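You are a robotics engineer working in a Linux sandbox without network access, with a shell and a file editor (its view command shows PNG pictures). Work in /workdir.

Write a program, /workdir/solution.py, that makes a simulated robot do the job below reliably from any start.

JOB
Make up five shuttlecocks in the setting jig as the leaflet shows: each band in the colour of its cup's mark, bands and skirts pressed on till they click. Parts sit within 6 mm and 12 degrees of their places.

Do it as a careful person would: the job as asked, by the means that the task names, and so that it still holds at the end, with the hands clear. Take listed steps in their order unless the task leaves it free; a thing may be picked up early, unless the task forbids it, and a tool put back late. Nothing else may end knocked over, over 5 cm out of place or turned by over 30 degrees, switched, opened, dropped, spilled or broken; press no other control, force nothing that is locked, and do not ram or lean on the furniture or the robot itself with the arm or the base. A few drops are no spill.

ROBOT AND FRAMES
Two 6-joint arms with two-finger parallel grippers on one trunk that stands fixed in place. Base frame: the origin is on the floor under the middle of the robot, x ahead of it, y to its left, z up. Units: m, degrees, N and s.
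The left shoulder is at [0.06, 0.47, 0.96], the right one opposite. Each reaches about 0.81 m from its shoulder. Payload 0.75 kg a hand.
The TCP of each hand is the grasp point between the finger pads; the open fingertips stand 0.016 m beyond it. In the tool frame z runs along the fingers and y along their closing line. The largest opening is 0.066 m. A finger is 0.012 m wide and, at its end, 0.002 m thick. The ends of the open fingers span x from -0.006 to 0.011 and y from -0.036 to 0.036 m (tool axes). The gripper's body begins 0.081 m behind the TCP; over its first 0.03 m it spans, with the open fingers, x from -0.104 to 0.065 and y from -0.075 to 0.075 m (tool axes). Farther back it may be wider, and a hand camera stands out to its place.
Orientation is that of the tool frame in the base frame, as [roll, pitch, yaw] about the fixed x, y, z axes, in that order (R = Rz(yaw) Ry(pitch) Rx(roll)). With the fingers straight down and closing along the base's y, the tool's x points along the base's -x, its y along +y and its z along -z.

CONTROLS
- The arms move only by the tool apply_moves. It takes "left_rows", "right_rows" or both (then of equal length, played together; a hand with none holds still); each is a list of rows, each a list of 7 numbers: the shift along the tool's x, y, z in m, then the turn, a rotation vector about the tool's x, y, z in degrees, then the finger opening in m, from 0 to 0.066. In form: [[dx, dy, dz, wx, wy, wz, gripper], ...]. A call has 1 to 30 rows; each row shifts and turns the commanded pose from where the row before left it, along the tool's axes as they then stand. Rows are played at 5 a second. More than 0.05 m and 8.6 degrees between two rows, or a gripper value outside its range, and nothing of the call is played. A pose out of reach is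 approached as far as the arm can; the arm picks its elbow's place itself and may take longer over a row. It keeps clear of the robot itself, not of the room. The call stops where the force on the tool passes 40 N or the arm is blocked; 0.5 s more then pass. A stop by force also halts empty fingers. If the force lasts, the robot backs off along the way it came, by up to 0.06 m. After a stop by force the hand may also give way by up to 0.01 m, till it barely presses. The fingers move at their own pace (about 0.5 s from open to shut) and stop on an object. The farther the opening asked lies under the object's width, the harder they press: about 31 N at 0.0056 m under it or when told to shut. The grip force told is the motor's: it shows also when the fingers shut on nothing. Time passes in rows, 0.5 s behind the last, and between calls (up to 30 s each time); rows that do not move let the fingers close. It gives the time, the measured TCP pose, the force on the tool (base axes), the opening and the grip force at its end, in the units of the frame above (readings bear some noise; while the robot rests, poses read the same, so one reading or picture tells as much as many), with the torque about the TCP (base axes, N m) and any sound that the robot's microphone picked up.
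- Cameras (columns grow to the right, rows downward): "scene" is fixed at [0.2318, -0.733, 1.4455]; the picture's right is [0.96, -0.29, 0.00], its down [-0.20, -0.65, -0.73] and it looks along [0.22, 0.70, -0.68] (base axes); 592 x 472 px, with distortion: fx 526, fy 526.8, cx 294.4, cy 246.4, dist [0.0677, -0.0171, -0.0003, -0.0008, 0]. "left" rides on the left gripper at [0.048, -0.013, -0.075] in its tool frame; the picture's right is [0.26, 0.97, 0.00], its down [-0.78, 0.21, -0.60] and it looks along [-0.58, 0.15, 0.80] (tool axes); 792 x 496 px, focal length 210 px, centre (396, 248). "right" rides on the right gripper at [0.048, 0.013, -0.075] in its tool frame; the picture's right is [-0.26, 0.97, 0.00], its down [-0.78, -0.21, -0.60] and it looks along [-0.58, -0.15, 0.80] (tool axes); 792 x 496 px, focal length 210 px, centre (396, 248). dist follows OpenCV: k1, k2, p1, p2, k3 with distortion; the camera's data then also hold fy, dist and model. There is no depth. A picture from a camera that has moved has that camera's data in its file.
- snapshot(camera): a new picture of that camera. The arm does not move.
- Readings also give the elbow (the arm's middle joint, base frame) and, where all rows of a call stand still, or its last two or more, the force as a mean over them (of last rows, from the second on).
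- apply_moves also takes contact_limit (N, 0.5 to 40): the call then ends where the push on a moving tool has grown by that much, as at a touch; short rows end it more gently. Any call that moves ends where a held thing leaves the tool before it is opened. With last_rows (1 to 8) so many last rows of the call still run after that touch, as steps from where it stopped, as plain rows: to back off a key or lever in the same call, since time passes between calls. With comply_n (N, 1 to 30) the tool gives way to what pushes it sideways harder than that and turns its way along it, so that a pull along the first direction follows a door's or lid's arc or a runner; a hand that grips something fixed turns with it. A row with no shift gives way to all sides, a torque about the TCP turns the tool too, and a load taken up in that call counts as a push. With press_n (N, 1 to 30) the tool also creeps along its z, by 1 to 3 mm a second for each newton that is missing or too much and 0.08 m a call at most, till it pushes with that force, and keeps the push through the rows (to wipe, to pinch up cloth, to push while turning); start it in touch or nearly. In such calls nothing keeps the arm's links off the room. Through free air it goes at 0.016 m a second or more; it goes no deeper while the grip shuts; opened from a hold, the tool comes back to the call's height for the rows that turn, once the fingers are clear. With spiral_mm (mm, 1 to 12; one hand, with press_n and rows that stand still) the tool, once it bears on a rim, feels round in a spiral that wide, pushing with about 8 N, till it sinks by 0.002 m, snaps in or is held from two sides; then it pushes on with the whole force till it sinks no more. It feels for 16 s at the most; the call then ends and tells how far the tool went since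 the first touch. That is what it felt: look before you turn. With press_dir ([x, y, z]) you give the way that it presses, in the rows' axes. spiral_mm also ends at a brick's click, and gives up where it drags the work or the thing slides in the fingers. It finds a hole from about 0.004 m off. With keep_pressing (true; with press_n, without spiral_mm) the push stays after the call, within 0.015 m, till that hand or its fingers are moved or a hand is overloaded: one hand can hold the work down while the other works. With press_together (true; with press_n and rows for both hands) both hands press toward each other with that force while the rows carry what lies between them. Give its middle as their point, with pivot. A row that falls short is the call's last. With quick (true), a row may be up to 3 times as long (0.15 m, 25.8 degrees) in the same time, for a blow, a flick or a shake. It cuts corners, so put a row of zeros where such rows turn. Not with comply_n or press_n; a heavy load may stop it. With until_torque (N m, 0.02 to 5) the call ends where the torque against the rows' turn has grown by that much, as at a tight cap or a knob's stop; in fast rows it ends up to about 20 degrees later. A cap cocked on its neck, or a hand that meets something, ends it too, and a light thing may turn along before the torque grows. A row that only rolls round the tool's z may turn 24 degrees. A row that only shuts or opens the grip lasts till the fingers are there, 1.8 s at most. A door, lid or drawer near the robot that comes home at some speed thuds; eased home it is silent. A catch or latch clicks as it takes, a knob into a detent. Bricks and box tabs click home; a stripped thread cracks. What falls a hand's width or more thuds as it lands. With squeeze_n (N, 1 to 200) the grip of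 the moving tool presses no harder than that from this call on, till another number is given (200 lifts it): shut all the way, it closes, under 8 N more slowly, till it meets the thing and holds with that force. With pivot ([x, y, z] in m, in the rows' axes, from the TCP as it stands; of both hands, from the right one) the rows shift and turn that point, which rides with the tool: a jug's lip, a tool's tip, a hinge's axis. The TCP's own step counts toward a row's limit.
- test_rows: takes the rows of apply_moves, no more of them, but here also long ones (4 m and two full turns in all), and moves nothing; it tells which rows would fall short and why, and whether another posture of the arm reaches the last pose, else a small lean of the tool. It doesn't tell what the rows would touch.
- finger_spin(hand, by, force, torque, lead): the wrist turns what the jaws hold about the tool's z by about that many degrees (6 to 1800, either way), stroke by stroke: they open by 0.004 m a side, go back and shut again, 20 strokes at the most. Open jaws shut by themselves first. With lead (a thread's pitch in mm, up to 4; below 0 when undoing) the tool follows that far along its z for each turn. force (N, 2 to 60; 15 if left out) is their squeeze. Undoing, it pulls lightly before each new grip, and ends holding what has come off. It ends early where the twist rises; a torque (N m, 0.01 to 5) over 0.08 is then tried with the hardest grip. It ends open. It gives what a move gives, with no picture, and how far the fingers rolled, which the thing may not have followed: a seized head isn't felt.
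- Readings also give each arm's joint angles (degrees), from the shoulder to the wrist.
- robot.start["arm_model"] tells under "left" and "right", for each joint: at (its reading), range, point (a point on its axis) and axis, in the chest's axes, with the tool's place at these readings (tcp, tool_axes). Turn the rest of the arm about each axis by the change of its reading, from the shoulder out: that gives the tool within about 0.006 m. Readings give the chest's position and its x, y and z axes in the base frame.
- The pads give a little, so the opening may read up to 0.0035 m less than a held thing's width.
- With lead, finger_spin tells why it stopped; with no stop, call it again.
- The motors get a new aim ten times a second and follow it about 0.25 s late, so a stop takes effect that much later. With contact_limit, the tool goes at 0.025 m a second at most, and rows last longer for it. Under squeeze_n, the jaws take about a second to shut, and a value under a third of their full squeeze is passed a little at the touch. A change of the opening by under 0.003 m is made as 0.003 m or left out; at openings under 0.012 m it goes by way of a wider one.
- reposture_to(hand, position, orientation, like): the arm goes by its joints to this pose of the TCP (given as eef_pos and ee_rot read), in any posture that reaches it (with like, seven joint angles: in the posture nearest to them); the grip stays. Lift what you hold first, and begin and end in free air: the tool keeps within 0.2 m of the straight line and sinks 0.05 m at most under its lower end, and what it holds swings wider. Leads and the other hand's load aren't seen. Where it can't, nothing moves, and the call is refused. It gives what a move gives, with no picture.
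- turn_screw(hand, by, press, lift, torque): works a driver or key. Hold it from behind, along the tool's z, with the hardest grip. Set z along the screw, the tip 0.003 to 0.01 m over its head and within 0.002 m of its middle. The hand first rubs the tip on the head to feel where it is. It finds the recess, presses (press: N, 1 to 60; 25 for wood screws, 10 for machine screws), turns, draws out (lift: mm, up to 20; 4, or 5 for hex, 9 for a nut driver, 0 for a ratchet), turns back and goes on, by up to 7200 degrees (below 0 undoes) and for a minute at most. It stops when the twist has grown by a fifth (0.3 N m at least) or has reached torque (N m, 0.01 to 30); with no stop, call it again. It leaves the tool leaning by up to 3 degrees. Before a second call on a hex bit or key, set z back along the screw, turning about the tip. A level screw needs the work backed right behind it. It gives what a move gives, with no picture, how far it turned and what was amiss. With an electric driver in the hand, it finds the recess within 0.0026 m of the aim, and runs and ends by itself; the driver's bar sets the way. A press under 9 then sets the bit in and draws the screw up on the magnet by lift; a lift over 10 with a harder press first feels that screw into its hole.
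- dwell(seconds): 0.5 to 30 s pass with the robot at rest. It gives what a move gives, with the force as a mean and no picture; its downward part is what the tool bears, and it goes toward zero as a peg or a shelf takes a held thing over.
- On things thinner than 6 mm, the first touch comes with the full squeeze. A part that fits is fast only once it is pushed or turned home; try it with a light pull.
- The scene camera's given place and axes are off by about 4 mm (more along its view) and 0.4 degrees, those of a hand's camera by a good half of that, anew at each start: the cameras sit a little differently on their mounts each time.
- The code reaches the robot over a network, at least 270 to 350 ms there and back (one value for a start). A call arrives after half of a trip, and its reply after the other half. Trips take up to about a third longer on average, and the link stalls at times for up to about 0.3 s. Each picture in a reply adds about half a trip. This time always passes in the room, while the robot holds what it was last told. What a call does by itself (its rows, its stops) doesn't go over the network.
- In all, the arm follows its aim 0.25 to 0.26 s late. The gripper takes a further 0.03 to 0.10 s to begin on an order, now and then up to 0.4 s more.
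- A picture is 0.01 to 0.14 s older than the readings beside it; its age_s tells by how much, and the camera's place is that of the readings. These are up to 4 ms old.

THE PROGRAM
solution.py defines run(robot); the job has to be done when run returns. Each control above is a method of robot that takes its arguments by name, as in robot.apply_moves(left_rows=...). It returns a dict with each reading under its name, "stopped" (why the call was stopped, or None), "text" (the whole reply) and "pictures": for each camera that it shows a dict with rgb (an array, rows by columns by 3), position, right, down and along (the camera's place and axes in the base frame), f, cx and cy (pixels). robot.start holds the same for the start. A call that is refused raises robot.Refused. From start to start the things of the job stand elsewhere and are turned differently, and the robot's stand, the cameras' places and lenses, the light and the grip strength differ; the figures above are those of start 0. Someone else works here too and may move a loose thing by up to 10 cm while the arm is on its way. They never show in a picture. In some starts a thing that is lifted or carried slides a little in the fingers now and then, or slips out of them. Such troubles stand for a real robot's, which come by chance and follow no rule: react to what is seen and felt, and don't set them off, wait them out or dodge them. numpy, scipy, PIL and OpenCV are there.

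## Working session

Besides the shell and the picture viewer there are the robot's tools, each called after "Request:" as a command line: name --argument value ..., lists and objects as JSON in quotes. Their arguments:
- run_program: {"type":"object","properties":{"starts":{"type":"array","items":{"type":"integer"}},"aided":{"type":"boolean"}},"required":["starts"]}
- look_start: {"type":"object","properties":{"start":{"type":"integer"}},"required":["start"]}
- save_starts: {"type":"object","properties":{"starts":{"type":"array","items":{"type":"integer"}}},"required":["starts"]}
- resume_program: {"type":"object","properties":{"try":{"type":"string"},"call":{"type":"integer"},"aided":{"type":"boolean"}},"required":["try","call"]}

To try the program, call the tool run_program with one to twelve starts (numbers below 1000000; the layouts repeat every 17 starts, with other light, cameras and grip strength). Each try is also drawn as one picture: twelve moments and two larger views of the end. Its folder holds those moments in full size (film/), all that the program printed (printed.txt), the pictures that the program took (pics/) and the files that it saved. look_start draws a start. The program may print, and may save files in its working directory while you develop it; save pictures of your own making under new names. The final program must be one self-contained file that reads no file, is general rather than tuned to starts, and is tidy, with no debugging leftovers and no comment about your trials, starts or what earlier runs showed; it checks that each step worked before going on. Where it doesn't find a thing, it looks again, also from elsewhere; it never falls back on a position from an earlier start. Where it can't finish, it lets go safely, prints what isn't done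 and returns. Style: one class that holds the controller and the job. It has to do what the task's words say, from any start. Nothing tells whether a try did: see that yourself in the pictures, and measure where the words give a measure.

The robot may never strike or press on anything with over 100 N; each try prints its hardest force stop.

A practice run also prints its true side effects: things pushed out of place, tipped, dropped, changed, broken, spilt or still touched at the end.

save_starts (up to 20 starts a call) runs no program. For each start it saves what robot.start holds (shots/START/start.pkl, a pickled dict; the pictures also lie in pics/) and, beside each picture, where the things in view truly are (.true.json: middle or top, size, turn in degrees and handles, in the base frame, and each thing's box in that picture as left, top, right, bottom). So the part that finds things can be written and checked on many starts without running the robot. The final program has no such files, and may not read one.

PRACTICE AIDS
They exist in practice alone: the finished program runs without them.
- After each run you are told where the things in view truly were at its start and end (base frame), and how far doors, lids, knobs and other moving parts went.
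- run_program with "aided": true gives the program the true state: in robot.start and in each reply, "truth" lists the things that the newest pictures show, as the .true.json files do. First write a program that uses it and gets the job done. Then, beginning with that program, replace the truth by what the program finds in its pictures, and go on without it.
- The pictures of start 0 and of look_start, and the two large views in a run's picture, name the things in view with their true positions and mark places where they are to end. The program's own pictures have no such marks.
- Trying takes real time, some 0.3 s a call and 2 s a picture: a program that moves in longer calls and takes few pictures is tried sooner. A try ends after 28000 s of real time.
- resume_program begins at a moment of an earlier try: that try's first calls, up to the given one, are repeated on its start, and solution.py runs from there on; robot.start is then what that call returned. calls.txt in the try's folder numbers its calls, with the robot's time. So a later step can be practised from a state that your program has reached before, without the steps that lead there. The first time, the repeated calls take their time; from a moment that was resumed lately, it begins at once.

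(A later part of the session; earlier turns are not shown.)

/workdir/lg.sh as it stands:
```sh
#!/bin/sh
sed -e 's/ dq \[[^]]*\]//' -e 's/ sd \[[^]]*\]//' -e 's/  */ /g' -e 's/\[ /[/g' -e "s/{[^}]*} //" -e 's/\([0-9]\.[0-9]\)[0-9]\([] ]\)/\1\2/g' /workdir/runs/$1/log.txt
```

```bash
cd /workdir; cat src/f_find.py; cat dev/x_base.py dev/x8.py dev/x11.py dev/x10.py; cat od3.sh at.sh sum.sh
```

```text
    # ------------------------------------------------------------ finding the station and the parts

    def find_station(self):
        """Slides a plan of the station over what all three cameras see of the table."""
        self.station = pose((0, 0, TABLE_HEIGHT))
        cell, layers = 4, np.array([layer(name) for name in ('table', 'tray', 'pale')])
        ground = np.moveaxis(np.mgrid[-100:1000:cell, -700:800:cell, 5:6], 0, -1)[:, :, 0]
        seen = 0
        for view, blur in [(self.scene(), 1)] + [(self.snapshot(arm), 4) for arm in self.arms]:
            seen = seen + cv2.GaussianBlur(share(view, pixels_of(view, ground)[:, :, None], layers).astype(np.float32), (0, 0), blur)
        corner, best = np.array([-200, -360]), -np.inf
        for yaw in np.arange(-20, 21) * DEG:
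            plan = np.zeros((150, 220, 3), np.float32)
            for margin in (16, 0):
                for centre, half, _, _, colour, _ in PLATES:
                    outline = centre + np.array([(1, 1), (1, -1), (-1, -1), (-1, 1)]) * np.add(half, margin)
                    value = (1, -1, -1) if margin else (-1, 1, 0) if colour == 'tray' else (-1, 0, 1)
                    fill_hull(plan, ((outline @ about_z(yaw)[:2, :2].T - corner) / cell)[:, ::-1], value)
            _, score, _, (column, row) = cv2.minMaxLoc(cv2.matchTemplate(seen, plan, cv2.TM_CCORR))
            if score > best:
                best, found = score, pose((*(ground[row, column, :2] - corner), TABLE_HEIGHT), about_z(yaw))
        self.station = found

    def find_bearings(self):
        """Finds the cameras on the hands, the station on the table, and the hands over the station."""
        for bearing, reach, height in ((48, 350, 210), (38, 380, 260), (58, 360, 290)):
            for arm in self.arms:
                self.reposture(arm, self.lookout(arm, bearing * DEG, reach, height, 25 * DEG))
                arm.errors, arm.doubt = 0 * arm.errors, ARM_DOUBT
            if all([self.calibrate_camera(arm) for arm in self.arms]):
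                self.find_station()
                views = [self.look(arm) for arm in self.arms]
                if all(view.placed for view in views):
                    return views
        raise RuntimeError('the jig and its trays were not found')

    def overview(self):
        """The scene camera's view with both arms out of the way, in a list that is empty if it shows too little."""
        for arm in self.arms:
            if not arm.parked:
                self.park(arm)
        view = self.scene()
        match = fit([(view, np.eye(4))], spread(4, 4, 7, [.5 * DEG] * 3), station_outline(view.pose))
        view.pose = view.pose @ inverse(nudge(match.step))
        light, table, tray = view.layers[[layer('thread'), layer('table'), layer('tray')]] / 255
        arms = cv2.morphologyEx(np.uint8((light < .35) & (table + tray < .3)), cv2.MORPH_OPEN, np.ones((27, 27), np.uint8))
        view.clear = view.clear & ~arms
        return [view] if match.hits >= 40 and match.quality > .2 else []

    def nearer_arm(self, spot):
        """The arm that is nearer to a spot on the table, and the way from its shoulder to that spot."""
        ways = [(arm, apply(self.station, (*spot, 0)) - SHOULDER[arm.name]) for arm in self.arms]
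        return min(ways, key=lambda way: length(way[1]))

    def cleared(self, tools):
        """Lifts poses of the open hand till it is well clear of all things."""
        return lifted(tools, np.maximum(25 - gap(widened(self.heights(), 20), apply(tools, hand_shape(OPEN))), 0))

    def look_from(self, arm, tool):
        self.use(arm)
        arm.opening = OPEN
        self.travel(arm, tool)
        return self.look(arm)

    def look_at(self, spot, height):
        """A view of a spot on the table from the nearer hand, which stands that high."""
        arm, (x, y, _) = self.nearer_arm(spot)
        tilt = np.clip((np.hypot(x, y) - 380) / 14, 0, 25) * DEG
        reach = np.clip(np.hypot(x, y) + 65 - (height + 60) * np.tan(tilt + 18 * DEG), 300, 570)
        command = self.lookout(arm, -np.sign(SHOULDER[arm.name][1]) * np.arctan2(y, x), reach, height, tilt)
        return self.look_from(arm, self.cleared(self.tool(arm, backward(command))))

    def study(self, spot):
        """Close views of a spot from three sides, as far as the nearer hand can get there."""
        arm, (x, y, _) = self.nearer_arm(spot)
        lean, spin, back = lattice((-15, 0, 15, 30, 45), np.arange(-120, 121, 20), (0, 60, 120)).T
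        tools = (pose((*spot, 15), about_z(np.arctan2(y, x)) @ about_y(-lean * DEG) @ about_z(spin * DEG))
                 @ pose(np.c_[-40 - back / 2, 0 * back, 90 + back], about_y(np.pi)))
        tools = self.cleared(lifted(tools, np.maximum(105 - tools[:, 2, 3], 0)))
        price = strain(self.joints_for(arm, tools)) + (lean / 25) ** 2 + back / 20
        chosen = {(price + ((spin - side) / 25) ** 2).argmin(): side for side in (-100, 0, 100)}
        return [self.look_from(arm, tools[number]) for number in chosen if np.isfinite(price[number])]

    def find_surroundings(self, views):
        """Adds the leaflet to the height map, and whatever covers the table to both sides of the station."""
        guesses = lattice(np.arange(170, 480, 10), np.arange(-260, 300, 14), np.arange(-36, 37, 4) * DEG)
        places = pose(guesses * (1, 1, 0), about_z(guesses[:, 2]))
        rim = walk(np.array([(74, -210, 128), LEAFLET[0], LEAFLET[1], (74, 210, 128)]), 30)
        inner, outer = rim * (1, .95, 1) + (5, 0, 9), rim * (1, 1.05, 1) - (10, 0, 0) * (rim[:, 2:] == 0)
        score = sum(((1 - share(view, pixels_of(view, apply(places, inner)), layer('table')))
                     * share(view, pixels_of(view, apply(places, inner)), layer('pale'))
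                     * share(view, pixels_of(view, apply(places, outer)), layer('table'))).sum(1) for view in views)
        self.leaflet = places[score.argmax()]
        x, y, _ = np.moveaxis(apply(inverse(self.leaflet), GROUND), -1, 0)
        tent = np.clip(1.74 * (x + 8), 0, 262) * (abs(y) < 222) * (x < 220)
        bare = np.max([share(view, pixels_of(view, GROUND), layer('table')) for view in views], 0) > .3
        beside = (widened(np.uint8(bare), 8) == 0) & (abs(GROUND[..., 1]) > HALF_WIDTH) & (GROUND[..., 0] > -60)
        self.ground = np.maximum(station_heights(), np.maximum(tent, beside * np.where(GROUND[..., 0] > 320, 262, 80))).astype(np.float32)

    def read_marks(self, views):
        spots = np.array([lattice((x - 33, x - 25, x + 25, x + 33), y + np.arange(-18, 19, 3), 7) for x, y in CUPS])
        votes = [sum(share(view, pixels_of(view, spots), layer(colour)).sum(1) for view in views) for colour in COLOURS]
        self.marks = [COLOURS[index] for index in np.argmax(votes, 0)]

    def lookalikes(self, colour):
        """The corners of the jig's marks that have a colour."""
        return [lattice(*zip(np.subtract(centre, half), np.add(centre, half)), top)
                for (centre, half, top, *_), mark in zip(MARKS, np.repeat(self.marks, 2)) if mark == colour]

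    def facing(self, views, kind, colour, spot):
        """The sharpest views of a part at a spot; what stands before it or looks like it is covered."""
        around = spot + lattice((-12, 0, 12), (-12, 0, 12), 0)
        worth = [visible(view, pixels_of(view, around)).sum() * view.focal[0] / length(view.pose[:3, 3] - spot) for view in views]
        views = [views[number] for number in np.argsort(worth)[::-1][:5] if worth[number]]
        parts = [part for part in self.parts if length(middle(part)[:2] - spot[:2]) > 8]
        for number, view in enumerate(views):
            eye = view.pose[:3, 3]
            hiding = [body(part)[::5] for part in parts
                      if (part.kind, part.colour) == (kind, colour) or length(middle(part) - eye) < length(spot - eye) - 12]
            views[number] = covered(view, hiding + self.lookalikes(colour))
            views[number].plain = covered(view, [JIG, apply(self.leaflet, LEAFLET)]).clear
        return views

    def refine(self, views, part, shift, degrees):
        """Corrects a loose part's pose, which is about this far off, by laying its outline onto the views."""
        doubt = wobble(KINDS[part.kind].bulk, part.pose[:3, :3].T, (shift, shift, shift / 2), [degrees] * 3)
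        sunk = part.kind == 'cone' and any(sits(part, in_jig('cone', cup)) for cup in range(len(CUPS)))
        outline = part_outline(part.kind, part.colour, 45 if sunk else -9)
        match = fit([(view, inverse(view.pose) @ part.pose) for view in views], doubt, outline)
        if match.quality > SURE:
            part.pose = settled(self.ground, self.seats(part.kind), part.kind, part.pose @ nudge(match.step))
        return match

    def recheck(self, views, part):
        """Corrects the pose of a part that is believed to be known."""
        return self.refine(self.facing(views, part.kind, part.colour, middle(part)), part, 2, 3)

    def examine(self, views, kind, colour, spot):
        """The part that suits the views best among those that stand or lie near a spot."""
        model, heights, guesses = KINDS[kind], self.heights(), []
        views = self.facing(views, kind, colour, np.r_[spot, heights[under(spot)] + model.height / 2])
        seats = [seat for seat in self.seats(kind) if length(seat[:2, 3] - spot) < 10]
        spots = spot + lattice(*[np.arange(-4, 5) * model.size / 8] * 2)
        for degrees in (0, *model.lying):
            for heading in range(0, 360, 30 if degrees % 180 else 360):
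                axes = about_z(heading * DEG) @ about_y(degrees * DEG)
                low, high = (resting(below, kind, spots, axes) for below in (self.ground, heights))
                places = np.r_[low, high[high[:, 2, 3] > low[:, 2, 3] + 1]]
                scores = likeness(views, part_outline(kind, colour), places, 7) + .7 * filling(views, kind, colour, places)
                guesses.append((scores.max() + .05 * (degrees % 180 == 0), places[scores.argmax()]))
        parts = []
        for place in seats + [place for _, place in sorted(guesses, key=lambda guess: -guess[0])[:3]]:
            part = SimpleNamespace(kind=kind, colour=colour, pose=place, cup=None)
            match = self.refine(views, part, *((2, 3) if len(parts) < len(seats) else (model.size / 8, 13)))
            filled = 0 if kind == 'band' else filling(views, kind, colour, part.pose[None])[0]
            seated = any(sits(part, seat) for seat in seats)
            part.sureness = match.quality + min(filled, .15) + (.05 if seated else -.05)
            part.merit = match.quality * match.hits * (1 + filled) ** 3 * (1.4 if seated else 1)
            parts.append(part)
        return max(parts, key=lambda part: part.merit)

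    def sites(self, views, kind, colour):
        """The spots at which a part's colour shows from all sides without a known thing being there."""
        points, votes, seen = GROUND + np.multiply.outer(self.ground + min(KINDS[kind].bulk, 25), UP), 0, .5
        known = [body(part)[::5] for part in self.parts if part.kind != 'cork' or kind != 'band']
        for view in views:
            view = covered(view, known + self.lookalikes(colour) + [JIG] * (kind in ('cork', 'skirt')))
            pixels, weight = pixels_of(view, points), view.focal[0] / length(points - view.pose[:3, 3])
            for name in KINDS[kind].fills:
                votes = votes + weight * share(view, pixels, layer(name or colour))
            seen = seen + weight * visible(view, pixels)
        within = (self.ground < 30) & (GROUND[..., 0] > -85) & ((abs(GROUND[..., 1]) < HALF_WIDTH) | (kind == 'cone'))
        votes = np.float32(votes / seen * within)
        votes = cv2.GaussianBlur(votes, (0, 0), max(KINDS[kind].size / 4, 9) / CELL)
        peaks = (votes == widened(votes, 12)) & (votes > .3 * votes.max())
        return list(GROUND[peaks][np.argsort(-votes[peaks])[:12], :2])

    def missing(self):
        """The kind and colour of each part that the job needs and that isn't known to be anywhere."""
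        needed = Counter(self.wanted(kind, cup) for kind, cup in STEPS)
        return needed - Counter((part.kind, part.colour) for part in self.parts)

    def wanted(self, kind, cup):
        return kind, self.marks[cup] if kind == 'band' else None

    def take_stock(self, views, former):
        """Finds these parts anew, and any missing: on seats and where they were, where their colour shows, and on the jig."""
        self.parts = self.others(*former)
        for stage in ('known', 'colour', 'colour', 'jig'):
            for kind, colour in reversed(self.missing()):
                if stage == 'known':
                    spots = [seat[:2, 3] for seat in self.seats(kind)]
                    spots += [middle(part)[:2] for part in former if (part.kind, part.colour) == (kind, colour)]
                elif stage == 'colour':
                    spots = self.sites(views, kind, colour)
                else:
                    spots = lattice(*(np.linspace(low + 8, high - 8, int((high - low) / KINDS[kind].size) + 1)
                                      for low, high in zip(JIG[0, :2], JIG[-1, :2])))
                found = [self.examine(views, kind, colour, spot) for spot in np.unique(np.round(spots), axis=0)
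                         if self.vacant(kind, spot)]
                for part in sorted(found, key=lambda part: -part.sureness):
                    if part.sureness > SURE and self.vacant(kind, middle(part)) and self.missing()[kind, colour]:
                        self.parts.append(part)

    def vacant(self, kind, spot):
        """Whether no part of a kind is known to be at a point, or over a spot on the table."""
        return all(length(middle(part)[:len(spot)] - spot) > .5 * KINDS[kind].size for part in self.parts if part.kind == kind)

    def inspect(self, views):
        """Whether the last part of each cup is still in place; a cork or cone that isn't counts as loose again."""
        tops = [part for part in self.parts if part.cup is not None and part.kind != 'band'
                and not any(other.cup == part.cup and other.pose[2, 3] > part.pose[2, 3] for other in self.parts)]
        for part in tops:
            seen = copy(part)
            match = self.recheck(views, seen)
            if part.kind == 'skirt' and match.shown > 200 and match.quality < FAINT / 2:
                raise RuntimeError(f'the shuttlecock of cup {part.cup + 1} has left it')
            if part.kind != 'skirt' and match.shown > 20 and (match.quality < FAINT or not sits(seen, part.pose)):
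                part.pose, part.cup = seen.pose, None
        return all(part.cup is not None for part in tops)

    def survey(self, views):
        """Looks over the whole table, then closely at each stray part and wherever a missing one may be."""
        first, views = self.leaflet is None, views + self.overview()
        if first:
            self.find_surroundings(views)
        views += [self.look_at(spot, height) for *spot, height in SURVEY]
        if first:
            self.find_surroundings(views)
            self.read_marks(views)
        self.inspect(views)
        self.take_stock(views, self.loose())
        odd = [part for part in self.loose() if (tilt_of(part.pose) > 0 if part.kind == 'cone' else strays(part))]
        spots = [middle(part)[:2] for part in odd] + [spot for wanted in self.missing() for spot in self.sites(views, *wanted)[:2]]
        spots += [np.mean(pair, 0) for pair in zip(CUPS, CUPS[1:]) if self.missing()]
        for spot in sorted(spots, key=lambda spot: spot[1]):
            views += self.study(spot)
        self.take_stock(views, odd)


import pickle, time, traceback, resource
from PIL import Image
np.set_printoptions(suppress=True, linewidth=250, precision=1)
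class Spy:
    def __init__(s, robot):
        s.r = robot; s.start = robot.start; s.Refused = robot.Refused; s.n = 0; s.truth = robot.start.get('truth'); s.pic = None
    def __getattr__(s, k):
        f = getattr(s.r, k)
        def g(**kw):
            s.n += 1
            r = f(**kw)
            if r.get('truth'): s.truth = r['truth']
            if k == 'snapshot':
                s.pic = {a: b for a, b in r['pictures'][kw['camera']].items() if a != 'rgb'}
                Image.fromarray(np.uint8(r['pictures'][kw['camera']]['rgb'])).save('p%04d.jpg' % s.n, quality=96, subsampling=0)
            return r
        return g
LAST = [None]; FITS = []; _fit = fit
def fit(*a):
    LAST[0] = _fit(*a); FITS.append(LAST[0]); return LAST[0]
def brief(T): return '%s/%.0f' % (T[:3, 3], tilt_of(T) / DEG)
class X(ShuttleJob):
    def __init__(s, robot):
        s.log = []; s.txt = open('log.txt', 'w'); s.tag = ''; s.t0 = time.time()
        super().__init__(Spy(robot))
    def say(s, *a):
        print('[%d]' % s.robot.n, *a, file=s.txt, flush=True)
    def note(s, reply):
        s.reply = reply
        ex = [l[:200] for l in reply['text'].split('\n') if l and not l.startswith(('left_', 'right_', 'clock', 'chest', 'left joints allow', 'right joints allow', 'stops so far'))]
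        if s.robot.n and (ex or reply['stopped']): s.say('TEXT', reply['stopped'] and 'STOP', ex)
        return super().note(reply)
    def force(s, arm): return np.array(s.reply[arm.name + '_wrist_force']) @ about_z(arm.joints[0])
    def follow(s, arm, legs, pace):
        r = super().follow(arm, legs, pace); Z = about_z(arm.joints[0])
        s.say('go', arm.name[0], 'at', s.tool(arm)[:3, 3], 'err', between(s.tool(arm, legs[-1][-1]), s.tool(arm))[:3] @ Z, 'top %.0f' % s.tool(arm, np.concatenate(legs))[:, 2, 3].max(), 'w %.1f' % arm.width)
        return r
    def grip(s, arm, opening, **kw):
        r = super().grip(arm, opening, **kw)
        s.say('grip', arm.name[0], '%.0f' % opening, 'w %.1f' % arm.width, s.reply[arm.name + '_grasp_force'], 'at', s.tool(arm)[:3, 3])
        return r
    def scene(s):
        v = super().scene(); s.log.append(dict(kind='scene', n=s.robot.n, pic=s.robot.pic, pose=v.pose, truth=s.robot.truth, tag=s.tag)); return v
    def look(s, arm):
        T0 = s.tool(arm)
        v = super().look(arm); m = LAST[0]; e = between(T0, s.tool(arm)); Z = about_z(arm.joints[0]); v.n = s.robot.n
        s.say('look', arm.name[0], s.tag, 'innov', e[:3] @ Z, e[3:] @ Z / DEG, m.hits, '%.2f' % m.quality)
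        s.log.append(dict(kind='look', hand=arm.name, tag=s.tag, n=s.robot.n, pic=s.robot.pic, q=arm.joints, pose=v.pose, camera=arm.camera, T0=T0, hits=m.hits, quality=m.quality, width=arm.width, truth=s.robot.truth, station=s.station, errors=arm.errors, table=v.table,
                          held=arm.held if arm.load else None, load=arm.load and dict(vars(arm.load)), parts=[dict(vars(p)) for p in s.parts], leaflet=s.leaflet))
        return v
    def push_step(s, arm, goal, push=0.):
        s.most = max(getattr(s, 'most', 0), push); r = super().push_step(arm, goal, push); Z = about_z(arm.joints[0])
        s.say('push', '%.0f' % push, 'z %.1f' % s.tool(arm)[2, 3], 'err', between(goal, s.tool(arm))[:3] @ Z, 'F', s.force(arm).round(), 'w %.1f' % arm.width)
        return r
    def true_of(s, part):
        if not hasattr(s, 'org'): s.org = np.r_[np.round((s.station[:2, 3] - (35, 0)) / 50) * 50 + (35, 0), 740]
        c = apply(part.pose, KINDS[part.kind].height / 2 * UP)
        T = [(np.array(t['centre']) * 1000 - s.org - c, t.get('tilt', 0)) for t in s.robot.truth or [] if part.kind in t['name'] and 'centre' in t]
        if not T: return ''
        d, t = min(T, key=lambda x: length(x[0])); return 'true %s/%d' % (d, t) if length(d) < 40 else ''
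    def survey(s, views):
        s.tag = 'survey'; s.say('SURVEY'); s.quiet = True
        super().survey(views); s.quiet = False
        s.say('STOCK', 'missing', list(s.missing().elements()), [(p.kind, brief(p.pose), s.true_of(p)) for p in s.loose() if not any(np.allclose(p.pose, q) for q in seats_for(p.kind))])
    def refine(s, views, part, *a):
        b = part.pose; m = super().refine(views, part, *a)
        if not s.quiet and m.shown: s.say('refine', part.kind, brief(b), 'step', m.step[:3], m.step[3:5] / DEG, 'q %.2f/%d' % (m.quality, m.shown), s.true_of(part))
        return m
    def pick(s, arm, part, grasp, tool):
        s.tag = part.kind + ' pick'; s.say('PICK', arm.name, part.kind, part.colour or '', brief(part.pose), 'grasp %.0f' % (180 - tilt_of(grasp.held) / DEG), 'q', (s.joints_for(arm, tool) / DEG).round())
        r = super().pick(arm, part, grasp, tool)
        if not r: s.say('PICK FAILED')
        return r
    def check_load(s, arm):
        h = arm.held; del FITS[:]; r = super().check_load(arm); m = FITS[-1] if FITS[-1].hits > 1.3 * FITS[-2].hits else FITS[-2]
        before = s.true_of(SimpleNamespace(kind=arm.load.kind, pose=s.tool(arm) @ h))
        s.say('LOAD', apply(nudge(m.step), arm.grasp.height * UP) - arm.grasp.height * UP, m.step[3:5] / DEG, 'q %.2f' % m.quality, 'w %.1f' % arm.width, before, '' if arm.held is h else 'SLID ' + s.true_of(SimpleNamespace(kind=arm.load.kind, pose=s.tool(arm) @ arm.held)))
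        return r
    def inspect(s, views):
        q = s.quiet; s.quiet = False; r = super().inspect(views); s.quiet = q
        if not r: s.say('NOTE inspection failed')
        return r
    def press_home(s, part, cup):
        s.tag = 'press'; r = super().press_home(part, cup); arm = [a for a in s.arms if not a.parked]
        if arm: s.robot.snapshot(camera=arm[0].name); s.say('HOME', arm[0].name[0].upper() + '%.0f' % (180 - tilt_of(s.tool(arm[0])) / DEG), 'ok' if r else 'FAILED', s.true_of(SimpleNamespace(kind=part.kind, pose=in_jig(part.kind, cup))))
        return r
    def press(s, arm, goal, *a):
        s.most = 0; n = s.robot.n; r = super().press(arm, goal, *a); s.say('PRESS' if arm.load else 'PRESS TIPS', s.robot.n - n, 'calls', 'above %.1f' % r, 'push', s.most, 'click', s.clicked, 'w %.1f' % arm.width); return r
    def put(s, arm, place, cup=None):
        part = arm.load; s.tag = part.kind + ' put'; s.say('PUT', cup, brief(place), 'q', (s.joints_for(arm, place @ inverse(arm.held)) / DEG).round())
        r = super().put(arm, place, cup); s.say('PUT', 'ok' if r else 'FAILED', s.true_of(SimpleNamespace(kind=part.kind, pose=place)) if part.kind != 'band' else ''); return r
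    def main(s):
        try: s.go()
        except Exception as e: print(repr(e)); s.say(traceback.format_exc())
        pickle.dump(s.log, open('log.pkl', 'wb')); print('calls', s.robot.n, 'clock', s.reply['clock'], 'cpu %.0f real %.0f' % (time.process_time(), time.time() - s.t0), 'MB', resource.getrusage(0).ru_maxrss // 1000)
class Dropper(Spy):
    armed = None; late = False
    def __getattr__(s, k):
        g = Spy.__getattr__(s, k)
        if k != 'apply_moves' or s.armed is None: return g
        def h(**kw):
            (key, rows), = kw.items(); w, s.armed = s.armed, None
            at = int(s.rng.integers(max(min(6, len(rows) - 1), (len(rows) - 10) * s.late), max(len(rows) - 3, min(7, len(rows)))))
            r = g(**{key: rows[:at] + [row[:6] + [min(.066, w / 1000 + .012)] for row in rows[at:at + 3]]})
            r = g(**{key: [[0] * 7] * 2})
            return {**r, 'stopped': 'drop', 'text': r['text'] + '\nDROPPED in row %d of %d' % (at, len(rows))}
        return h
class X1(X):
    def __init__(s, robot):
        super().__init__(robot); s.robot = Dropper(robot); s.robot.rng = np.random.default_rng(int(abs(robot.start['left_eef_pos'][0]) * 1e4)); s.fresh = True; s.dropped = []
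    def put(s, arm, place, cup=None):
        if s.robot.rng.random() < RATE[arm.load.kind] and not any(p is arm.load for p in s.dropped) and s.fresh: s.robot.armed = arm.width; s.fresh = False
        return super().put(arm, place, cup)
    def advance(s, *step):
        if step != getattr(s, 'step', None): s.fresh = True
        s.step = step; return super().advance(*step)
    def go(s):
        try: s.work()
        finally: s.finish()
RATE = dict(cork=.4, band=.3, skirt=.35, cone=.3)
def run(robot): X1(robot).main()
class Dropper(Spy):
    armed = None; late = False
    def __getattr__(s, k):
        g = Spy.__getattr__(s, k)
        if k != 'apply_moves' or s.armed is None: return g
        def h(**kw):
            (key, rows), = kw.items(); w, s.armed = s.armed, None
            at = int(s.rng.integers(max(min(6, len(rows) - 1), (len(rows) - 10) * s.late), max(len(rows) - 3, min(7, len(rows)))))
            r = g(**{key: rows[:at] + [row[:6] + [min(.066, w / 1000 + .012)] for row in rows[at:at + 3]]})
            r = g(**{key: [[0] * 7] * 2})
            return {**r, 'stopped': 'drop', 'text': r['text'] + '\nDROPPED in row %d of %d' % (at, len(rows))}
        return h
class X1(X):
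    def __init__(s, robot):
        super().__init__(robot); s.robot = Dropper(robot); s.robot.rng = np.random.default_rng(int(abs(robot.start['left_eef_pos'][0]) * 1e4)); s.fresh = True; s.dropped = []
    def put(s, arm, place, cup=None):
        if s.robot.rng.random() < RATE[arm.load.kind] and not any(p is arm.load for p in s.dropped) and s.fresh: s.robot.armed = arm.width; s.fresh = False
        return super().put(arm, place, cup)
    def advance(s, *step):
        if step != getattr(s, 'step', None): s.fresh = True
        s.step = step; return super().advance(*step)
    def go(s):
        try: s.work()
        finally: s.finish()
RATE = dict(cork=.75, band=.85, skirt=0, cone=0)
del STEPS[12:]
def run(robot): X1(robot).main()
class X1(X):
    def go(s):
        try:
            s.survey(s.find_bearings())
            band = [p for p in s.loose('band') if p.colour == 'red']
            s.carry_out(s.open_route(band, over=True))
            s.find_bearings = lambda: []
            s.unfinished = lambda: [st for st in X.unfinished(s) if st in (('cork', 2), ('band', 2), ('skirt', 2))]
            s.work()
        finally: s.finish()
def run(robot): X1(robot).main()
#!/bin/sh
# odd events, listing in each stock only what is new
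/workdir/odd.sh "$@" | python -c "
import sys,re,os
seen=[]
def f(m):
    global seen
    k=m.group(1);p=[int(x) for x in m.group(2).split()]+[int(m.group(3))//4]
    old=any(k==a and max(abs(x-y) for x,y in zip(p,b))<=3 for a,b in seen);seen.append((k,p))
    return '' if old else m.group(0)
for l in sys.stdin:
    if l.startswith('=='): seen=[]
    l=re.sub(r' ?\((\w+), \[([-\d ]+)\]/(\d+),[^)]*\)',f,l.rstrip())
    for a,b in ((r' L\[[^]]*\] \[[^]]*\]',''),(r' ?missing \[\] ?',' '),('true ',''),(r' in row \d+ of \d+\]',''),(r'stopped in row \d+ \(\w+ hand\): ',''),(r'the force on the tool passed its limit at (\d+ N)[^>]*',r'\1'),(r' w[\d.]+ (T[^ ]* [^ ]* [^ ]* )?SLID( T[^]]*\]/\d+)?',' SLID'),(r', \)',')'),(r' w[\d.]+( T\[[^]]*\]/\d+)?',''),('STOCK','S'),(r\"missing \[\('(\w+)', [^]]*\]\",r'no-\1'),(' +',' ')): l=re.sub(a,b,l)
    print(l[:int(os.environ.get('W',400))])
"
#!/bin/sh
/workdir/lg.sh $1 | awk -v a=$2 -v b=$3 '{n=substr($1,2)+0; if(n>=a&&n<=b)print}' | cut -c1-${4:-150}
#!/bin/sh
# one line per leg; plain legs are short unless V=1
python - "$@" <<'P'
import sys,re,os
def show(cur):
    plain = cur.count(' L[')==1+('skirt' in cur) and not re.search(r'FAIL|<|STOCK|EXC',cur)
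    m=re.search(r'ok T\[(.*?)\]/(\d+)',cur)
    if m and (max(abs(float(x)) for x in m.group(1).split())>2.1 or int(m.group(2))>3): plain=False
    if plain and not os.environ.get('V'): cur=re.sub(r' L\[.*? (P-?\d|ok)',r' \1',cur).replace('0. ','0 ')
    print(cur)
for run in sys.argv[1:]:
    print('==',run);cur=''
    for l in open(f'/workdir/runs/{run}/log.txt'):
        l=re.sub(r'\s+',' ',l).replace('[ ','[').replace(' ]',']').strip();m=re.match(r'\[(\d+)\] (.*)',l)
        if not m: continue
        n,t=m.groups()
        if t.startswith('PICK ') and 'FAILED' not in t:
            if cur: show(cur)
            cur=n+' '+re.sub(r'\.\d*','',t[5:].split(' q ')[0]).replace('left','L').replace('right','R').replace('grasp ','g').replace(']/0',']')
        elif t.startswith('PUT') and '[' in t and ' q ' in t: cur+=' >'+(t.split()[1] if 'None' not in t else re.sub(r'\.\d*','',t[9:].split('/')[0]))
        elif t.startswith('LOAD'): cur+=' L'+re.sub(r'(\d\.\d)\d',r'\1',t[5:]).replace('true ','T').replace('q ','q').replace('w ','w')
        elif t.startswith('PRESS'): x=t.replace('TIPS ','').split();cur+=' %s%s/%s%s'%('TIPS' if 'TIPS' in t else 'P',x[4],x[6],'!' if x[8]=='True' else '')
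        elif t.startswith('TEXT'): cur+='' if t=="TEXT None ['heard: snap']" else ' <%s %s>'%(n,t[5:150].replace("'",'').replace('STOP [','').replace('; the commanded pose is now the measured one',''))
        elif t.startswith(('PUT','PICK','HOME')): cur+=' '+t[4:].replace('true ','T')
        elif t.startswith('NOTE'): cur+=' <'+t[5:]+'>'
        elif t.startswith('STOCK'): cur+=' STOCK@'+n+t[5:t.index(']')+1]+' '+' '.join(re.sub(r"\.\d*|'",'',x) for x in re.findall(r"\('\w+', '\[.*?\)",t) if 'cone' not in x or ']/0' not in x)
        elif t.startswith('Traceback'): cur+=' EXC'
    show(cur)
P
```

```bash
cd /workdir; ls runs | tail -8; ./at.sh 030_144 985 1030 230 2>/dev/null || ls runs/030*
```

```text
029_start142
030_start139
030_start140
030_start141
030_start144
030_start146
030_start147
030_start149
```

```bash
cd /workdir; cat src/c_vision.py
```

```text
# ---------------------------------------------------------------- pictures

def hues(rgb):
    red, green, blue = cv2.split(np.log(rgb + np.float32(4)))
    return green - red, blue - green


def resembles(name, first, second):
    centre_first, centre_second, stray = HUES[name]
    return np.clip(2 - 2 / stray * cv2.magnitude(first - centre_first, second - centre_second), 0, 1)


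def develop(picture, table=None):
    """Turns a picture into a pinhole view with soft colour layers; table is the table's hue, if it is known."""
    focal = np.array([picture['f'], picture.get('fy', picture['f'])])
    centre = np.array([picture['cx'], picture['cy']]) - .5
    rgb = np.asarray(picture['rgb'], np.float32)
    if 'dist' in picture:
        lens = np.array([[focal[0], 0, centre[0]], [0, focal[1], centre[1]], [0, 0, 1]])
        rgb = cv2.undistort(rgb, lens, np.array(picture['dist'], float))
    rgb = cv2.GaussianBlur(rgb, (0, 0), .8)
    first, second = hues(rgb)
    bare = (first - second > .25) & (first > 0) & (second < .1) & (rgb[..., 1] > 45)
    if table is not None:
        bare &= np.hypot(first - table[0], second - table[1]) < .15
    if bare.sum() > 3000:
        table = [float(np.median(channel[bare][::7])) for channel in (first, second, rgb[..., 1])]
    table = table or [.29, -.24, 120.]
    # A thin line blurs with what lies behind it, so it also counts with twice its contrast.
    behind = hues(cv2.medianBlur(np.uint8(rgb + .5), 9))
    stark = 2 * first - behind[0] - table[0], 2 * second - behind[1] - table[1]
    light = np.maximum(np.maximum(rgb[..., 0], rgb[..., 1]), rgb[..., 2]) / table[2]
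    lit, dim = (np.clip((light - least) / .15, 0, 1) for least in (.25, .1))
    maps = {name: resembles(name, first - table[0], second - table[1]) * (dim if name in COLOURS else lit) for name in HUES}
    maps.update({name: np.maximum(maps[name], resembles(name, *stark) * lit) for name in COLOURS})
    maps['mark'] = np.maximum(np.maximum(maps['red'], maps['green']), maps['blue'])
    maps['tan'] = np.maximum(maps['tan'], (rgb[..., 0] > 238) & (rgb[..., 2] < rgb[..., 1] - 12) & (maps['orange'] < .5))
    maps['cork'] = np.minimum(maps['pale'] + maps['tan'] + (rgb.min(2) > 225), 1)
    maps['white'] = (maps['cork'] - maps['tan']) * np.clip((light - .7) / .25, 0, 1)
    maps['dark'] = np.clip((.65 - light) / .15, 0, 1)
    maps['thread'] = np.minimum(light / 2, 1)
    return SimpleNamespace(rgb=rgb, layers=np.array([np.uint8(255 * maps[name]) for name in LAYERS]), table=table,
                           focal=focal, centre=centre, clear=np.pad(np.ones(np.subtract(light.shape, 2), np.uint8), 1))


def project(view, points):
    """The pixels of points that are given in the camera's frame."""
    return points[..., :2] / np.maximum(points[..., 2:], 1.) * view.focal + view.centre


def fill_hull(mask, pixels, value=1):
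    corners = cv2.convexHull(np.round(np.clip(pixels, -9000, 9000) * 8).astype(np.int32))
    cv2.fillConvexPoly(mask, corners, value, cv2.LINE_8, 3)


def covered(view, clouds):
    """A view in which nothing is looked for within the hulls of these sets of points."""
    mask = np.zeros_like(view.clear)
    for points in clouds:
        points = apply(inverse(view.pose), points)
        if points[:, 2].max() > 5:
            fill_hull(mask, project(view, points[points[:, 2] > 5]))
    return SimpleNamespace(**{**vars(view), 'clear': view.clear & ~cv2.dilate(mask, np.ones((5, 5), np.uint8))})


def cells(view, pixels):
    return tuple(np.clip(pixels[..., 1 - axis] + .5, 0, view.clear.shape[axis] - 1).astype(int) for axis in (0, 1))


def visible(view, pixels):
    return view.clear[cells(view, pixels)]


def share(view, pixels, layers):
    """How far the pixels belong to the given layers; zero outside the picture and where it is covered."""
    row, column = cells(view, pixels)
    return abs((layers >= len(LAYERS)) - view.layers[layers % len(LAYERS), row, column] / 255) * view.clear[row, column]


def pixels_of(view, points):
    """The pixels of points that are given in the station's frame."""
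    return project(view, apply(inverse(view.pose), points))


def sample(image, pixels):
    return cv2.remap(image, pixels.astype(np.float32), None, cv2.INTER_LINEAR, borderMode=cv2.BORDER_REPLICATE)


def pixel_motion(view, frame, points):
    """The pixels of points that ride on a frame, and how they move when that frame is nudged."""
    seen = apply(frame, points)
    depth = np.maximum(seen[:, 2], 1.)[:, None, None]
    shift = (frame[:2, :3] - seen[:, :2, None] / depth * frame[2, :3]) * view.focal[:, None] / depth
    return project(view, seen), np.concatenate([shift, np.cross(points[:, None], shift)], 2)


def edge_set(view, frame, points, along, inside, outside, depth=50., slop=.1, shaded=0):
    """Describes the edge points that lie in the picture; seen along an edge, its inside is to the right.

    depth tells how far the inside colour goes on and slop how well the edge is known, both in mm. shaded is 1
    where shadows may fall outside the edge, and -1 where they may lie inside it.
    """
    pixels, motion = pixel_motion(view, frame, points)
    distance = apply(frame, points)[:, 2]
    keep = (distance > 20) & (abs(pixels - view.centre) < view.centre + 20).all(1)
    normal = unit(np.einsum('nij,nj->ni', motion[:, :, :3], along)[:, ::-1] * (1, -1))
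    scale = view.focal[0] / np.maximum(distance, 1)
    fields = dict(inside=inside, outside=outside, depth=depth * scale, sigma=np.hypot(.6, slop * scale), shaded=shaded)
    return SimpleNamespace(points=points[keep], pixels=pixels[keep], motion=motion[keep], normal=normal[keep],
                           **{name: np.broadcast_to(value, keep.shape)[keep] for name, value in fields.items()})


def margins(edges, most=2.5):
    """How far to both sides of the edges their colours are judged."""
    rings = np.isin(edges.outside, [layer(colour) for colour in COLOURS])
    return np.where(rings, edges.depth + 1.5, np.clip(edges.depth, 1.5, most))[:, None] * edges.normal


def agreement(view, pixels, out, inside, outside):
    """How well the colours either side of the pixels suit an edge.

    A cork also stands out by being brighter, and a band is a line of colour. A thread is brighter than both its
    sides, or darker where they glare.
    """
    inner, outer = share(view, pixels - out, inside), share(view, pixels + out, outside)
    lines, bright = inside == outside, np.isin(inside, [layer('cork'), layer('tan')])
    if not (lines | bright).any():
        return inner * outer
    within, upon, without = (share(view, pixels + side * out, layer('thread')) for side in (-1, 0, 1))
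    glare = np.minimum(within, without)
    thread = np.clip(12 * np.maximum(upon - np.maximum(within, without), (glare > .7) * (glare - upon)), 0, 1)
    band = share(view, pixels, inside) * (1 - outer) * (1 - inner / 2)
    cork = inner * np.maximum(outer, np.clip(9.3 - 10 * without / (within + 1e-3), 0, 1))
    return np.select([inside == layer('thread'), lines, bright], [thread, band, cork], inner * outer) * (within * without > 0)


def find_edges(view, edges, reach):
    """How many pixels outward each edge truly lies, and whether it was found."""
    rings = (edges.inside == edges.outside) & (edges.inside != layer('thread'))
    reach += int(edges.depth[rings].max(initial=0))
    steps = np.arange(-reach - 4, reach + 4.1, .5)
    line = edges.pixels[:, None] + steps[:, None] * edges.normal[:, None]
    aside = edges.normal[:, None, ::-1] * (1., -1.)
    each, index = np.arange(len(line)), np.arange(8, len(steps) - 8)
    match = agreement(view, line[:, index], margins(edges)[:, None], edges.inside[:, None], edges.outside[:, None])
    nearest = index[(match - .01 * abs(steps[index])).argmax(1)]
    match = match * (abs(index - nearest[:, None]) < 10)
    at = np.clip(np.round(match @ index / np.maximum(match.sum(1), 1e-6)).astype(int), index[0], index[-1])
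    found = match[each, at - index[0]] > .4
    if rings.all():
        near = abs(steps - steps[at, None]) <= edges.depth[:, None] + 2
        colour = sample(view.layers[edges.inside[0]], line) * near
        return colour @ steps / (colour.sum(1) + 1e-6), found & (visible(view, line) >= near).all(1)
    colours = sample(view.rgb, line) + sample(view.rgb, line + aside) + sample(view.rgb, line - aside)
    within, without = colours[each, at - 5], colours[each, at + 5]
    shadow = unit(np.where(edges.shaded[:, None] > 0, without, within)) * abs(edges.shaded[:, None])
    contrast = without - within
    contrast = contrast - shadow * (contrast * shadow).sum(1, keepdims=True)
    level = np.einsum('nsc,nc->ns', colours, contrast)
    slope = np.pad(level[:, 4:] - level[:, :-4], ((0, 0), (2, 2)))
    threads, level = edges.inside == layer('thread'), colours.sum(2)
    slope[threads, 3:-3] = abs(2 * level[:, 3:-3] - level[:, 6:] - level[:, :-6])[threads]
    at = np.where(abs(np.arange(len(steps)) - at[:, None]) <= 4, slope, -np.inf).argmax(1)
    before, peak, after = slope[each, at - 1], slope[each, at], slope[each, at + 1]
    found &= (peak >= before) & (peak >= after) & (edges.depth > 3)
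    return steps[at] + np.clip(.25 * (before - after) / np.minimum(before - 2 * peak + after, -1e-6), -.5, .5), found


def rough_fit(sights, doubt, outline):
    """Searches the likely nudges of a frame for the one that puts the right colours on both sides of its edges."""
    random = np.random.default_rng(0)
    step, scatter, weight = np.zeros(6), doubt, inverse(doubt)
    for count, margin in ((2500, 10), (800, 7), (600, 5), (500, 4), (500, 3)):
        sets = [outline(view, frame @ nudge(step)) for view, frame in sights]
        motion = np.concatenate([edges.motion for edges in sets] or [[]])
        if not len(motion) or np.percentile(np.einsum('nij,jk,nik->n', motion, doubt, motion), 80) ** .5 < .6 * margin:
            continue
        some = slice(None, None, 1 + len(motion) // 350)
        tries = random.standard_normal((count, 6)) @ np.linalg.cholesky(scatter).T
        tries[0] = 0
        score = -.5 * ((tries + step) @ weight * (tries + step)).sum(1)
        for (view, _), edges in zip(sights, sets):
            pixels = edges.pixels[some] + np.tensordot(tries, edges.motion[some], (1, 2))
            score += agreement(view, pixels, margins(edges, margin)[some], edges.inside[some], edges.outside[some]).sum(1)
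        best = tries[np.argsort(-score)[:25]]
        step, scatter = step + best[0], (best - best[0]).T @ (best - best[0]) / len(best) + .003 * doubt
    return step


def fit(sights, doubt, outline):
    """Finds the nudge that lays an outline onto pictures, and the doubt that is left about it.

    Each sight is a view together with the pose that the outline's frame is believed to have in its camera.
    """
    step, weight = rough_fit(sights, doubt, outline), inverse(doubt)
    for reach in (5, 3, 2, 2):
        table = []
        for view, frame in sights:
            edges = outline(view, frame @ nudge(step))
            if len(edges.pixels) >= 5:
                offset, found = find_edges(view, edges, reach)
                rows = np.c_[np.einsum('ni,nij->nj', edges.normal, edges.motion), offset] / edges.sigma[:, None]
                table.append(np.c_[rows, found, visible(view, edges.pixels) * (found | (edges.depth > 3))])
        if not table:
            return SimpleNamespace(step=np.zeros(6), doubt=doubt, hits=0, shown=0, quality=0.)
        table, change = np.concatenate(table), np.zeros(6)
        rows, (offset, found, shown) = table[:, :6], table[:, 6:].T
        for width in (reach, reach, 1.5, 1., .8, .8):
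            trust = found / (1 + ((offset - rows @ change) / width) ** 2)
            known = rows.T @ (rows * trust[:, None]) + weight
            change = np.linalg.solve(known, rows.T @ (trust * offset) - weight @ step)
        step = step + change
    hits = found @ (abs(offset - rows @ change) < 1.5)
    return SimpleNamespace(step=step, doubt=inverse(known), hits=int(hits), shown=int(shown.sum()), quality=hits / (shown.sum() + 5))


def likeness(views, outline, places, margin=2.5):
    """For poses that lie close together: how much of the outline is borne out."""
    borne, shown = np.zeros((2, len(places)))
    for view in views:
        frames = inverse(view.pose) @ places
        edges = outline(view, frames[len(frames) // 2])
        pixels, out = project(view, apply(frames, edges.points)), margins(edges, margin)
        borne += agreement(view, pixels, out, edges.inside, edges.outside).sum(1)
        shown += (visible(view, pixels + out) & visible(view, pixels - out)).sum(1)
    return borne / (.6 * shown + .4 * shown.max() + 10)


def filling(views, kind, colour, places):
    """By how much the views speak for a part's colours being all over it at each pose, from -1 to 1.

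    Pale pixels speak for nothing where the station is pale anyway. A cork shows its colours only on their own sides.
    """
    votes, count = np.zeros(len(places)), 1e-6
    for name, profile in KINDS[kind].fills.items():
        points = circles(profile, 32 if kind == 'band' else 14)
        outward = unit(points * UP if name == 'tan' else (points - KINDS[kind].bulk * UP) * (1, 1, .7))
        for view in views:
            pixels, sight = project(view, apply(inverse(view.pose) @ places, points)), view.pose[:3, 3] - places[0, :3, 3]
            weight = view.focal[0] / length(sight) * ((outward @ (unit(sight) @ places[0, :3, :3]) > .15) | (kind != 'cork'))
            vote = 2 * share(view, pixels, layer(name or colour)) - visible(view, pixels)
            if name in ('white', 'pale'):
                vote = np.minimum(vote, view.plain[cells(view, pixels)])
            votes, count = votes + vote @ weight, count + weight.sum()
    return votes / count


def station_outline(tool):
    """The station's edges as they ride on a frame whose pose in the station is believed to be tool."""
    def outline(view, frame):
        eye = tool @ inverse(frame)
        ends = [project(view, apply(inverse(eye), STATION_EDGES[:, :3] + STATION_EDGES[:, [5, 4, 4]] * (way, -way, 0)))
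                for way in (1, -1)]
        table = STATION_EDGES[np.arange(len(STATION_EDGES)) * .618034 % 1 < length(ends[0] - ends[1]) / 5]
        facing = ((eye[:2, 3] - table[:, :2]) * table[:, 4:6]).sum(1) > 0
        side = facing & (table[:, 2] != table[:, 3])
        points = np.c_[table[:, :2], np.where(facing, table[:, 3], table[:, 2])]
        out = np.c_[table[:, 4:6], np.zeros(len(table))]
        slant = length(np.cross(unit(eye[:3, 3] - points), out))
        return edge_set(view, frame, apply(inverse(tool), points), np.cross(out, UP) @ tool[:3, :3], table[:, 7].astype(int),
                        table[:, 8].astype(int), table[:, 6] * slant, np.where(side, 1., .3), np.where(side, -1, 1))
    return outline


def finger_outline(opening):
    points, along = [], []
    for side in (1, -1):
        for start, end, count in FINGER_EDGES:
            points += list((np.linspace(start, end, count) + (0, opening / 2, 0)) * (1, side, 1))
            along += count * [np.subtract(start, end) * (1, side, 1) * side]
    return lambda view, frame: edge_set(view, frame, np.array(points), np.array(along), layer('dark'), layer('not dark'))


def part_outline(kind, colour=None, floor=-1.):
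    """The edges and lines that a part shows above a height, as they ride on its own frame."""
    model = KINDS[kind]
    pieces = [(circles(profile), depth) for depth, profile in model.pieces]

    def outline(view, frame):
        hulls, rows, eye = [], [], inverse(frame)[:3, 3]
        for points, depth in pieces:
            pixels = project(view, apply(frame, points))
            order = cv2.convexHull(pixels.astype(np.float32), returnPoints=False)[:, 0]
            order = np.r_[order, order[0]]
            hulls.append((points[order], pixels[order], depth))
        for points, pixels, depth in hulls:
            walked = np.r_[0, np.cumsum(length(np.diff(pixels, axis=0)) + 1e-6)]
            stops = np.linspace(0, walked[-1], int(np.clip(walked[-1] / 2.5, 4, 120)), endpoint=False)
            spots = np.transpose([np.interp(stops, walked, column) for column in points.T])
            keep, seen = spots[:, 2] > floor, project(view, apply(frame, spots))
            for _, corners, _ in hulls:
                if corners is not pixels:
                    normals = unit(np.diff(corners, axis=0)[:, ::-1] * (1, -1))
                    keep &= (seen @ normals.T - (corners[1:] * normals).sum(1)).max(1) > 3
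            along = np.diff(points, axis=0)[np.searchsorted(walked, stops, 'right') - 1]
            look = layer(model.colour), layer('not ' + model.colour), depth, model.slop, 0
            rows.append(np.c_[spots, along, np.tile(look, (len(spots), 1))][keep])
        for radius, height, inside, outside, *look in model.rings:
            sight = eye - height * UP
            if inside == 'tan' and unit(sight)[2] < .25 or inside == 'thread' and length(sight) > view.focal[0]:
                continue
            spots = circles([(radius, height)], int(np.clip(3.5 * abs(radius) * view.focal[0] / length(sight), 4, 72)))
            if inside == 'thread':
                below, above = (length((spots + (eye - spots) * (level - height) / max(sight[2], 1))[:, :2]) < within
                                for within, level in VANES)
                spots = spots[below == above]
            look = layer(inside or colour), layer(outside or colour), *look
            rows.append(np.c_[spots, np.sign(radius) * np.cross(spots, UP), np.tile(look, (len(spots), 1))])
        rows = np.concatenate(rows)
        return edge_set(view, frame, rows[:, :3], rows[:, 3:6], *rows[:, 6:8].T.astype(int), *rows[:, 8:].T)
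    return outline
```

```bash
cd /workdir; ./at.sh 030_start144 1000 1028 260; sed -n '1020,1028p' runs/030_start144/calls.txt | cut -c1-400; cat runs/030_start144/printed.txt | tail -8
```

```text
[1001] go r at [-7. -91.7 117.5] err [-1.8 -0.6 -1. ] top 228 w 65.8
[1002] look r survey innov [0.1 -0.1 0. ] [0. -0. -0.] 256 0.73
[1003] go r at [4.9 -208.8 119.1] err [0.9 -0.2 0.4] top 119 w 65.8
[1004] look r survey innov [-0. -0. 0.1] [-0. 0. 0.] 163 0.74
[1005] go r at [73.4 -128.7 237.6] err [-0.7 0.7 -1.9] top 240 w 65.8
[1006] look r survey innov [0. -0.2 0.3] [-0. -0. -0.] 237 0.78
[1007] go r at [138.8 -333.5 240.7] err [0.1 0.7 0.5] top 240 w 65.8
[1008] look r survey innov [-0.1 0.2 0.3] [0. -0. 0.] 236 0.88
[1009] go r at [22.1 -368.2 200.5] err [0.2 0.1 0.5] top 241 w 65.8
[1010] look r survey innov [0.4 0.1 -0.3] [0. -0.1 -0. ] 136 0.89
[1010] refine cone [130. 188. 42.]/0 step [-0.1 -0.8 -1.3] [-1. -0.3] q 0.84/99 true [0.3 0.2 1.6]/0
[1010] refine cork [130. 20. 8.4]/0 step [1.7 0.3 -1.1] [1.5 -4.1] q 0.56/341 true [-0.9 0. 1.4]/2
[1010] refine cork [130. -64. 8.4]/0 step [-0.2 0.2 -0.8] [-0.4 2.5] q 0.71/352 true [-0.3 -0.2 1.1]/0
[1010] refine cork [130. -148. 8.4]/0 step [0. -0.1 -0.8] [-0.6 1.1] q 0.75/339 true [-0.2 -0.1 1.1]/0
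[1011] go r at [89.8 33.8 104.6] err [0.6 -0.1 -0.4] top 200 w 65.8
[1012] look r survey innov [-0.3 0.3 -0.2] [0. 0.1 -0. ] 370 0.84
[1013] go r at [104. -9.3 104. ] err [0.6 0.3 -1.1] top 105 w 65.8
[1014] look r survey innov [-0.1 0. -0.2] [0. 0. -0.] 375 0.82
[1015] go r at [148.5 -18.1 105.9] err [0.2 0.4 0.7] top 105 w 65.8
[1016] look r survey innov [0.2 0.1 -0.1] [0.1 -0. -0. ] 334 0.80
[1016] STOCK missing [] [('band', '[130. 20. 25.]/0', 'true [0. 0. 0.1]/178')]
[1016] PICK right band red [130. 20. 30.7]/180 grasp 117 q [64. 79. 39. -61. 78. 116.]
[1018] go r at [121.8 23.2 114.8] err [-0.4 0.1 -0.7] top 115 w 37.7
[1019] look r band pick innov [-0.1 0.6 -0.5] [0.1 -0. -0. ] 125 0.71
[1019] refine band [130. 20. 30.7]/180 step [0.5 -1. -0.4] [1.3 -6.1] q 0.58/48 true [0.2 1.1 -0.3]/178
[1020] go r at [120.2 22.5 62.5] err [-0.3 0.2 0.3] top 114 w 37.7
[1021] look r band pick innov [-0.2 -0. -0.3] [0. 0.1 -0. ] 145 0.55
[1021] refine band [129.5 19. 31.1]/174 step [0.3 -0.5 0.8] [2.7 1. ] q 0.35/72 true [0.2 1.1 -0.3]/178
[1022] go r at [120.2 22. 44.9] err [-0.9 -0.1 0.6] top 62 w 37.7
[1023] push 0 z 42.8 err [-0.1 -0.5 0.4] F [-7. 1. 4.] w 37.7
[1024] TEXT STOP ['stopped in row 1 (right hand): the force on the tool passed its limit at 178 N (the readings are from after the stop); the commanded pose is now the measured one']
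[1024] grip r 0 w 26.7 0.1 at [146.7 67.7 177.4]
[1024] PICK FAILED
[1025] TEXT None ['heard: thud']
[1025] grip r 39 w 38.6 0.1 at [147. 70. 189.]
[1027] go r at [142.9 71.6 275.5] err [-0.2 4.4 36.5] top 239 w 38.6
[1028] SURVEY
1020 2924.7 s apply_moves
1021 2925.1 s snapshot
1022 2928.7 s apply_moves
1023 2930.7 s apply_moves
1024 2931.9 s apply_moves
1025 2933.7 s apply_moves
1026 2940.7 s apply_moves
1027 2942.0 s apply_moves
1028 2943.2 s reposture_to
Not done: the band of cup 3, the band of cup 4, the band of cup 5.
RuntimeError('no band could be fitted in cup 3')
calls 1321 clock 4128.0 cpu 800 real 4989 MB 505
```

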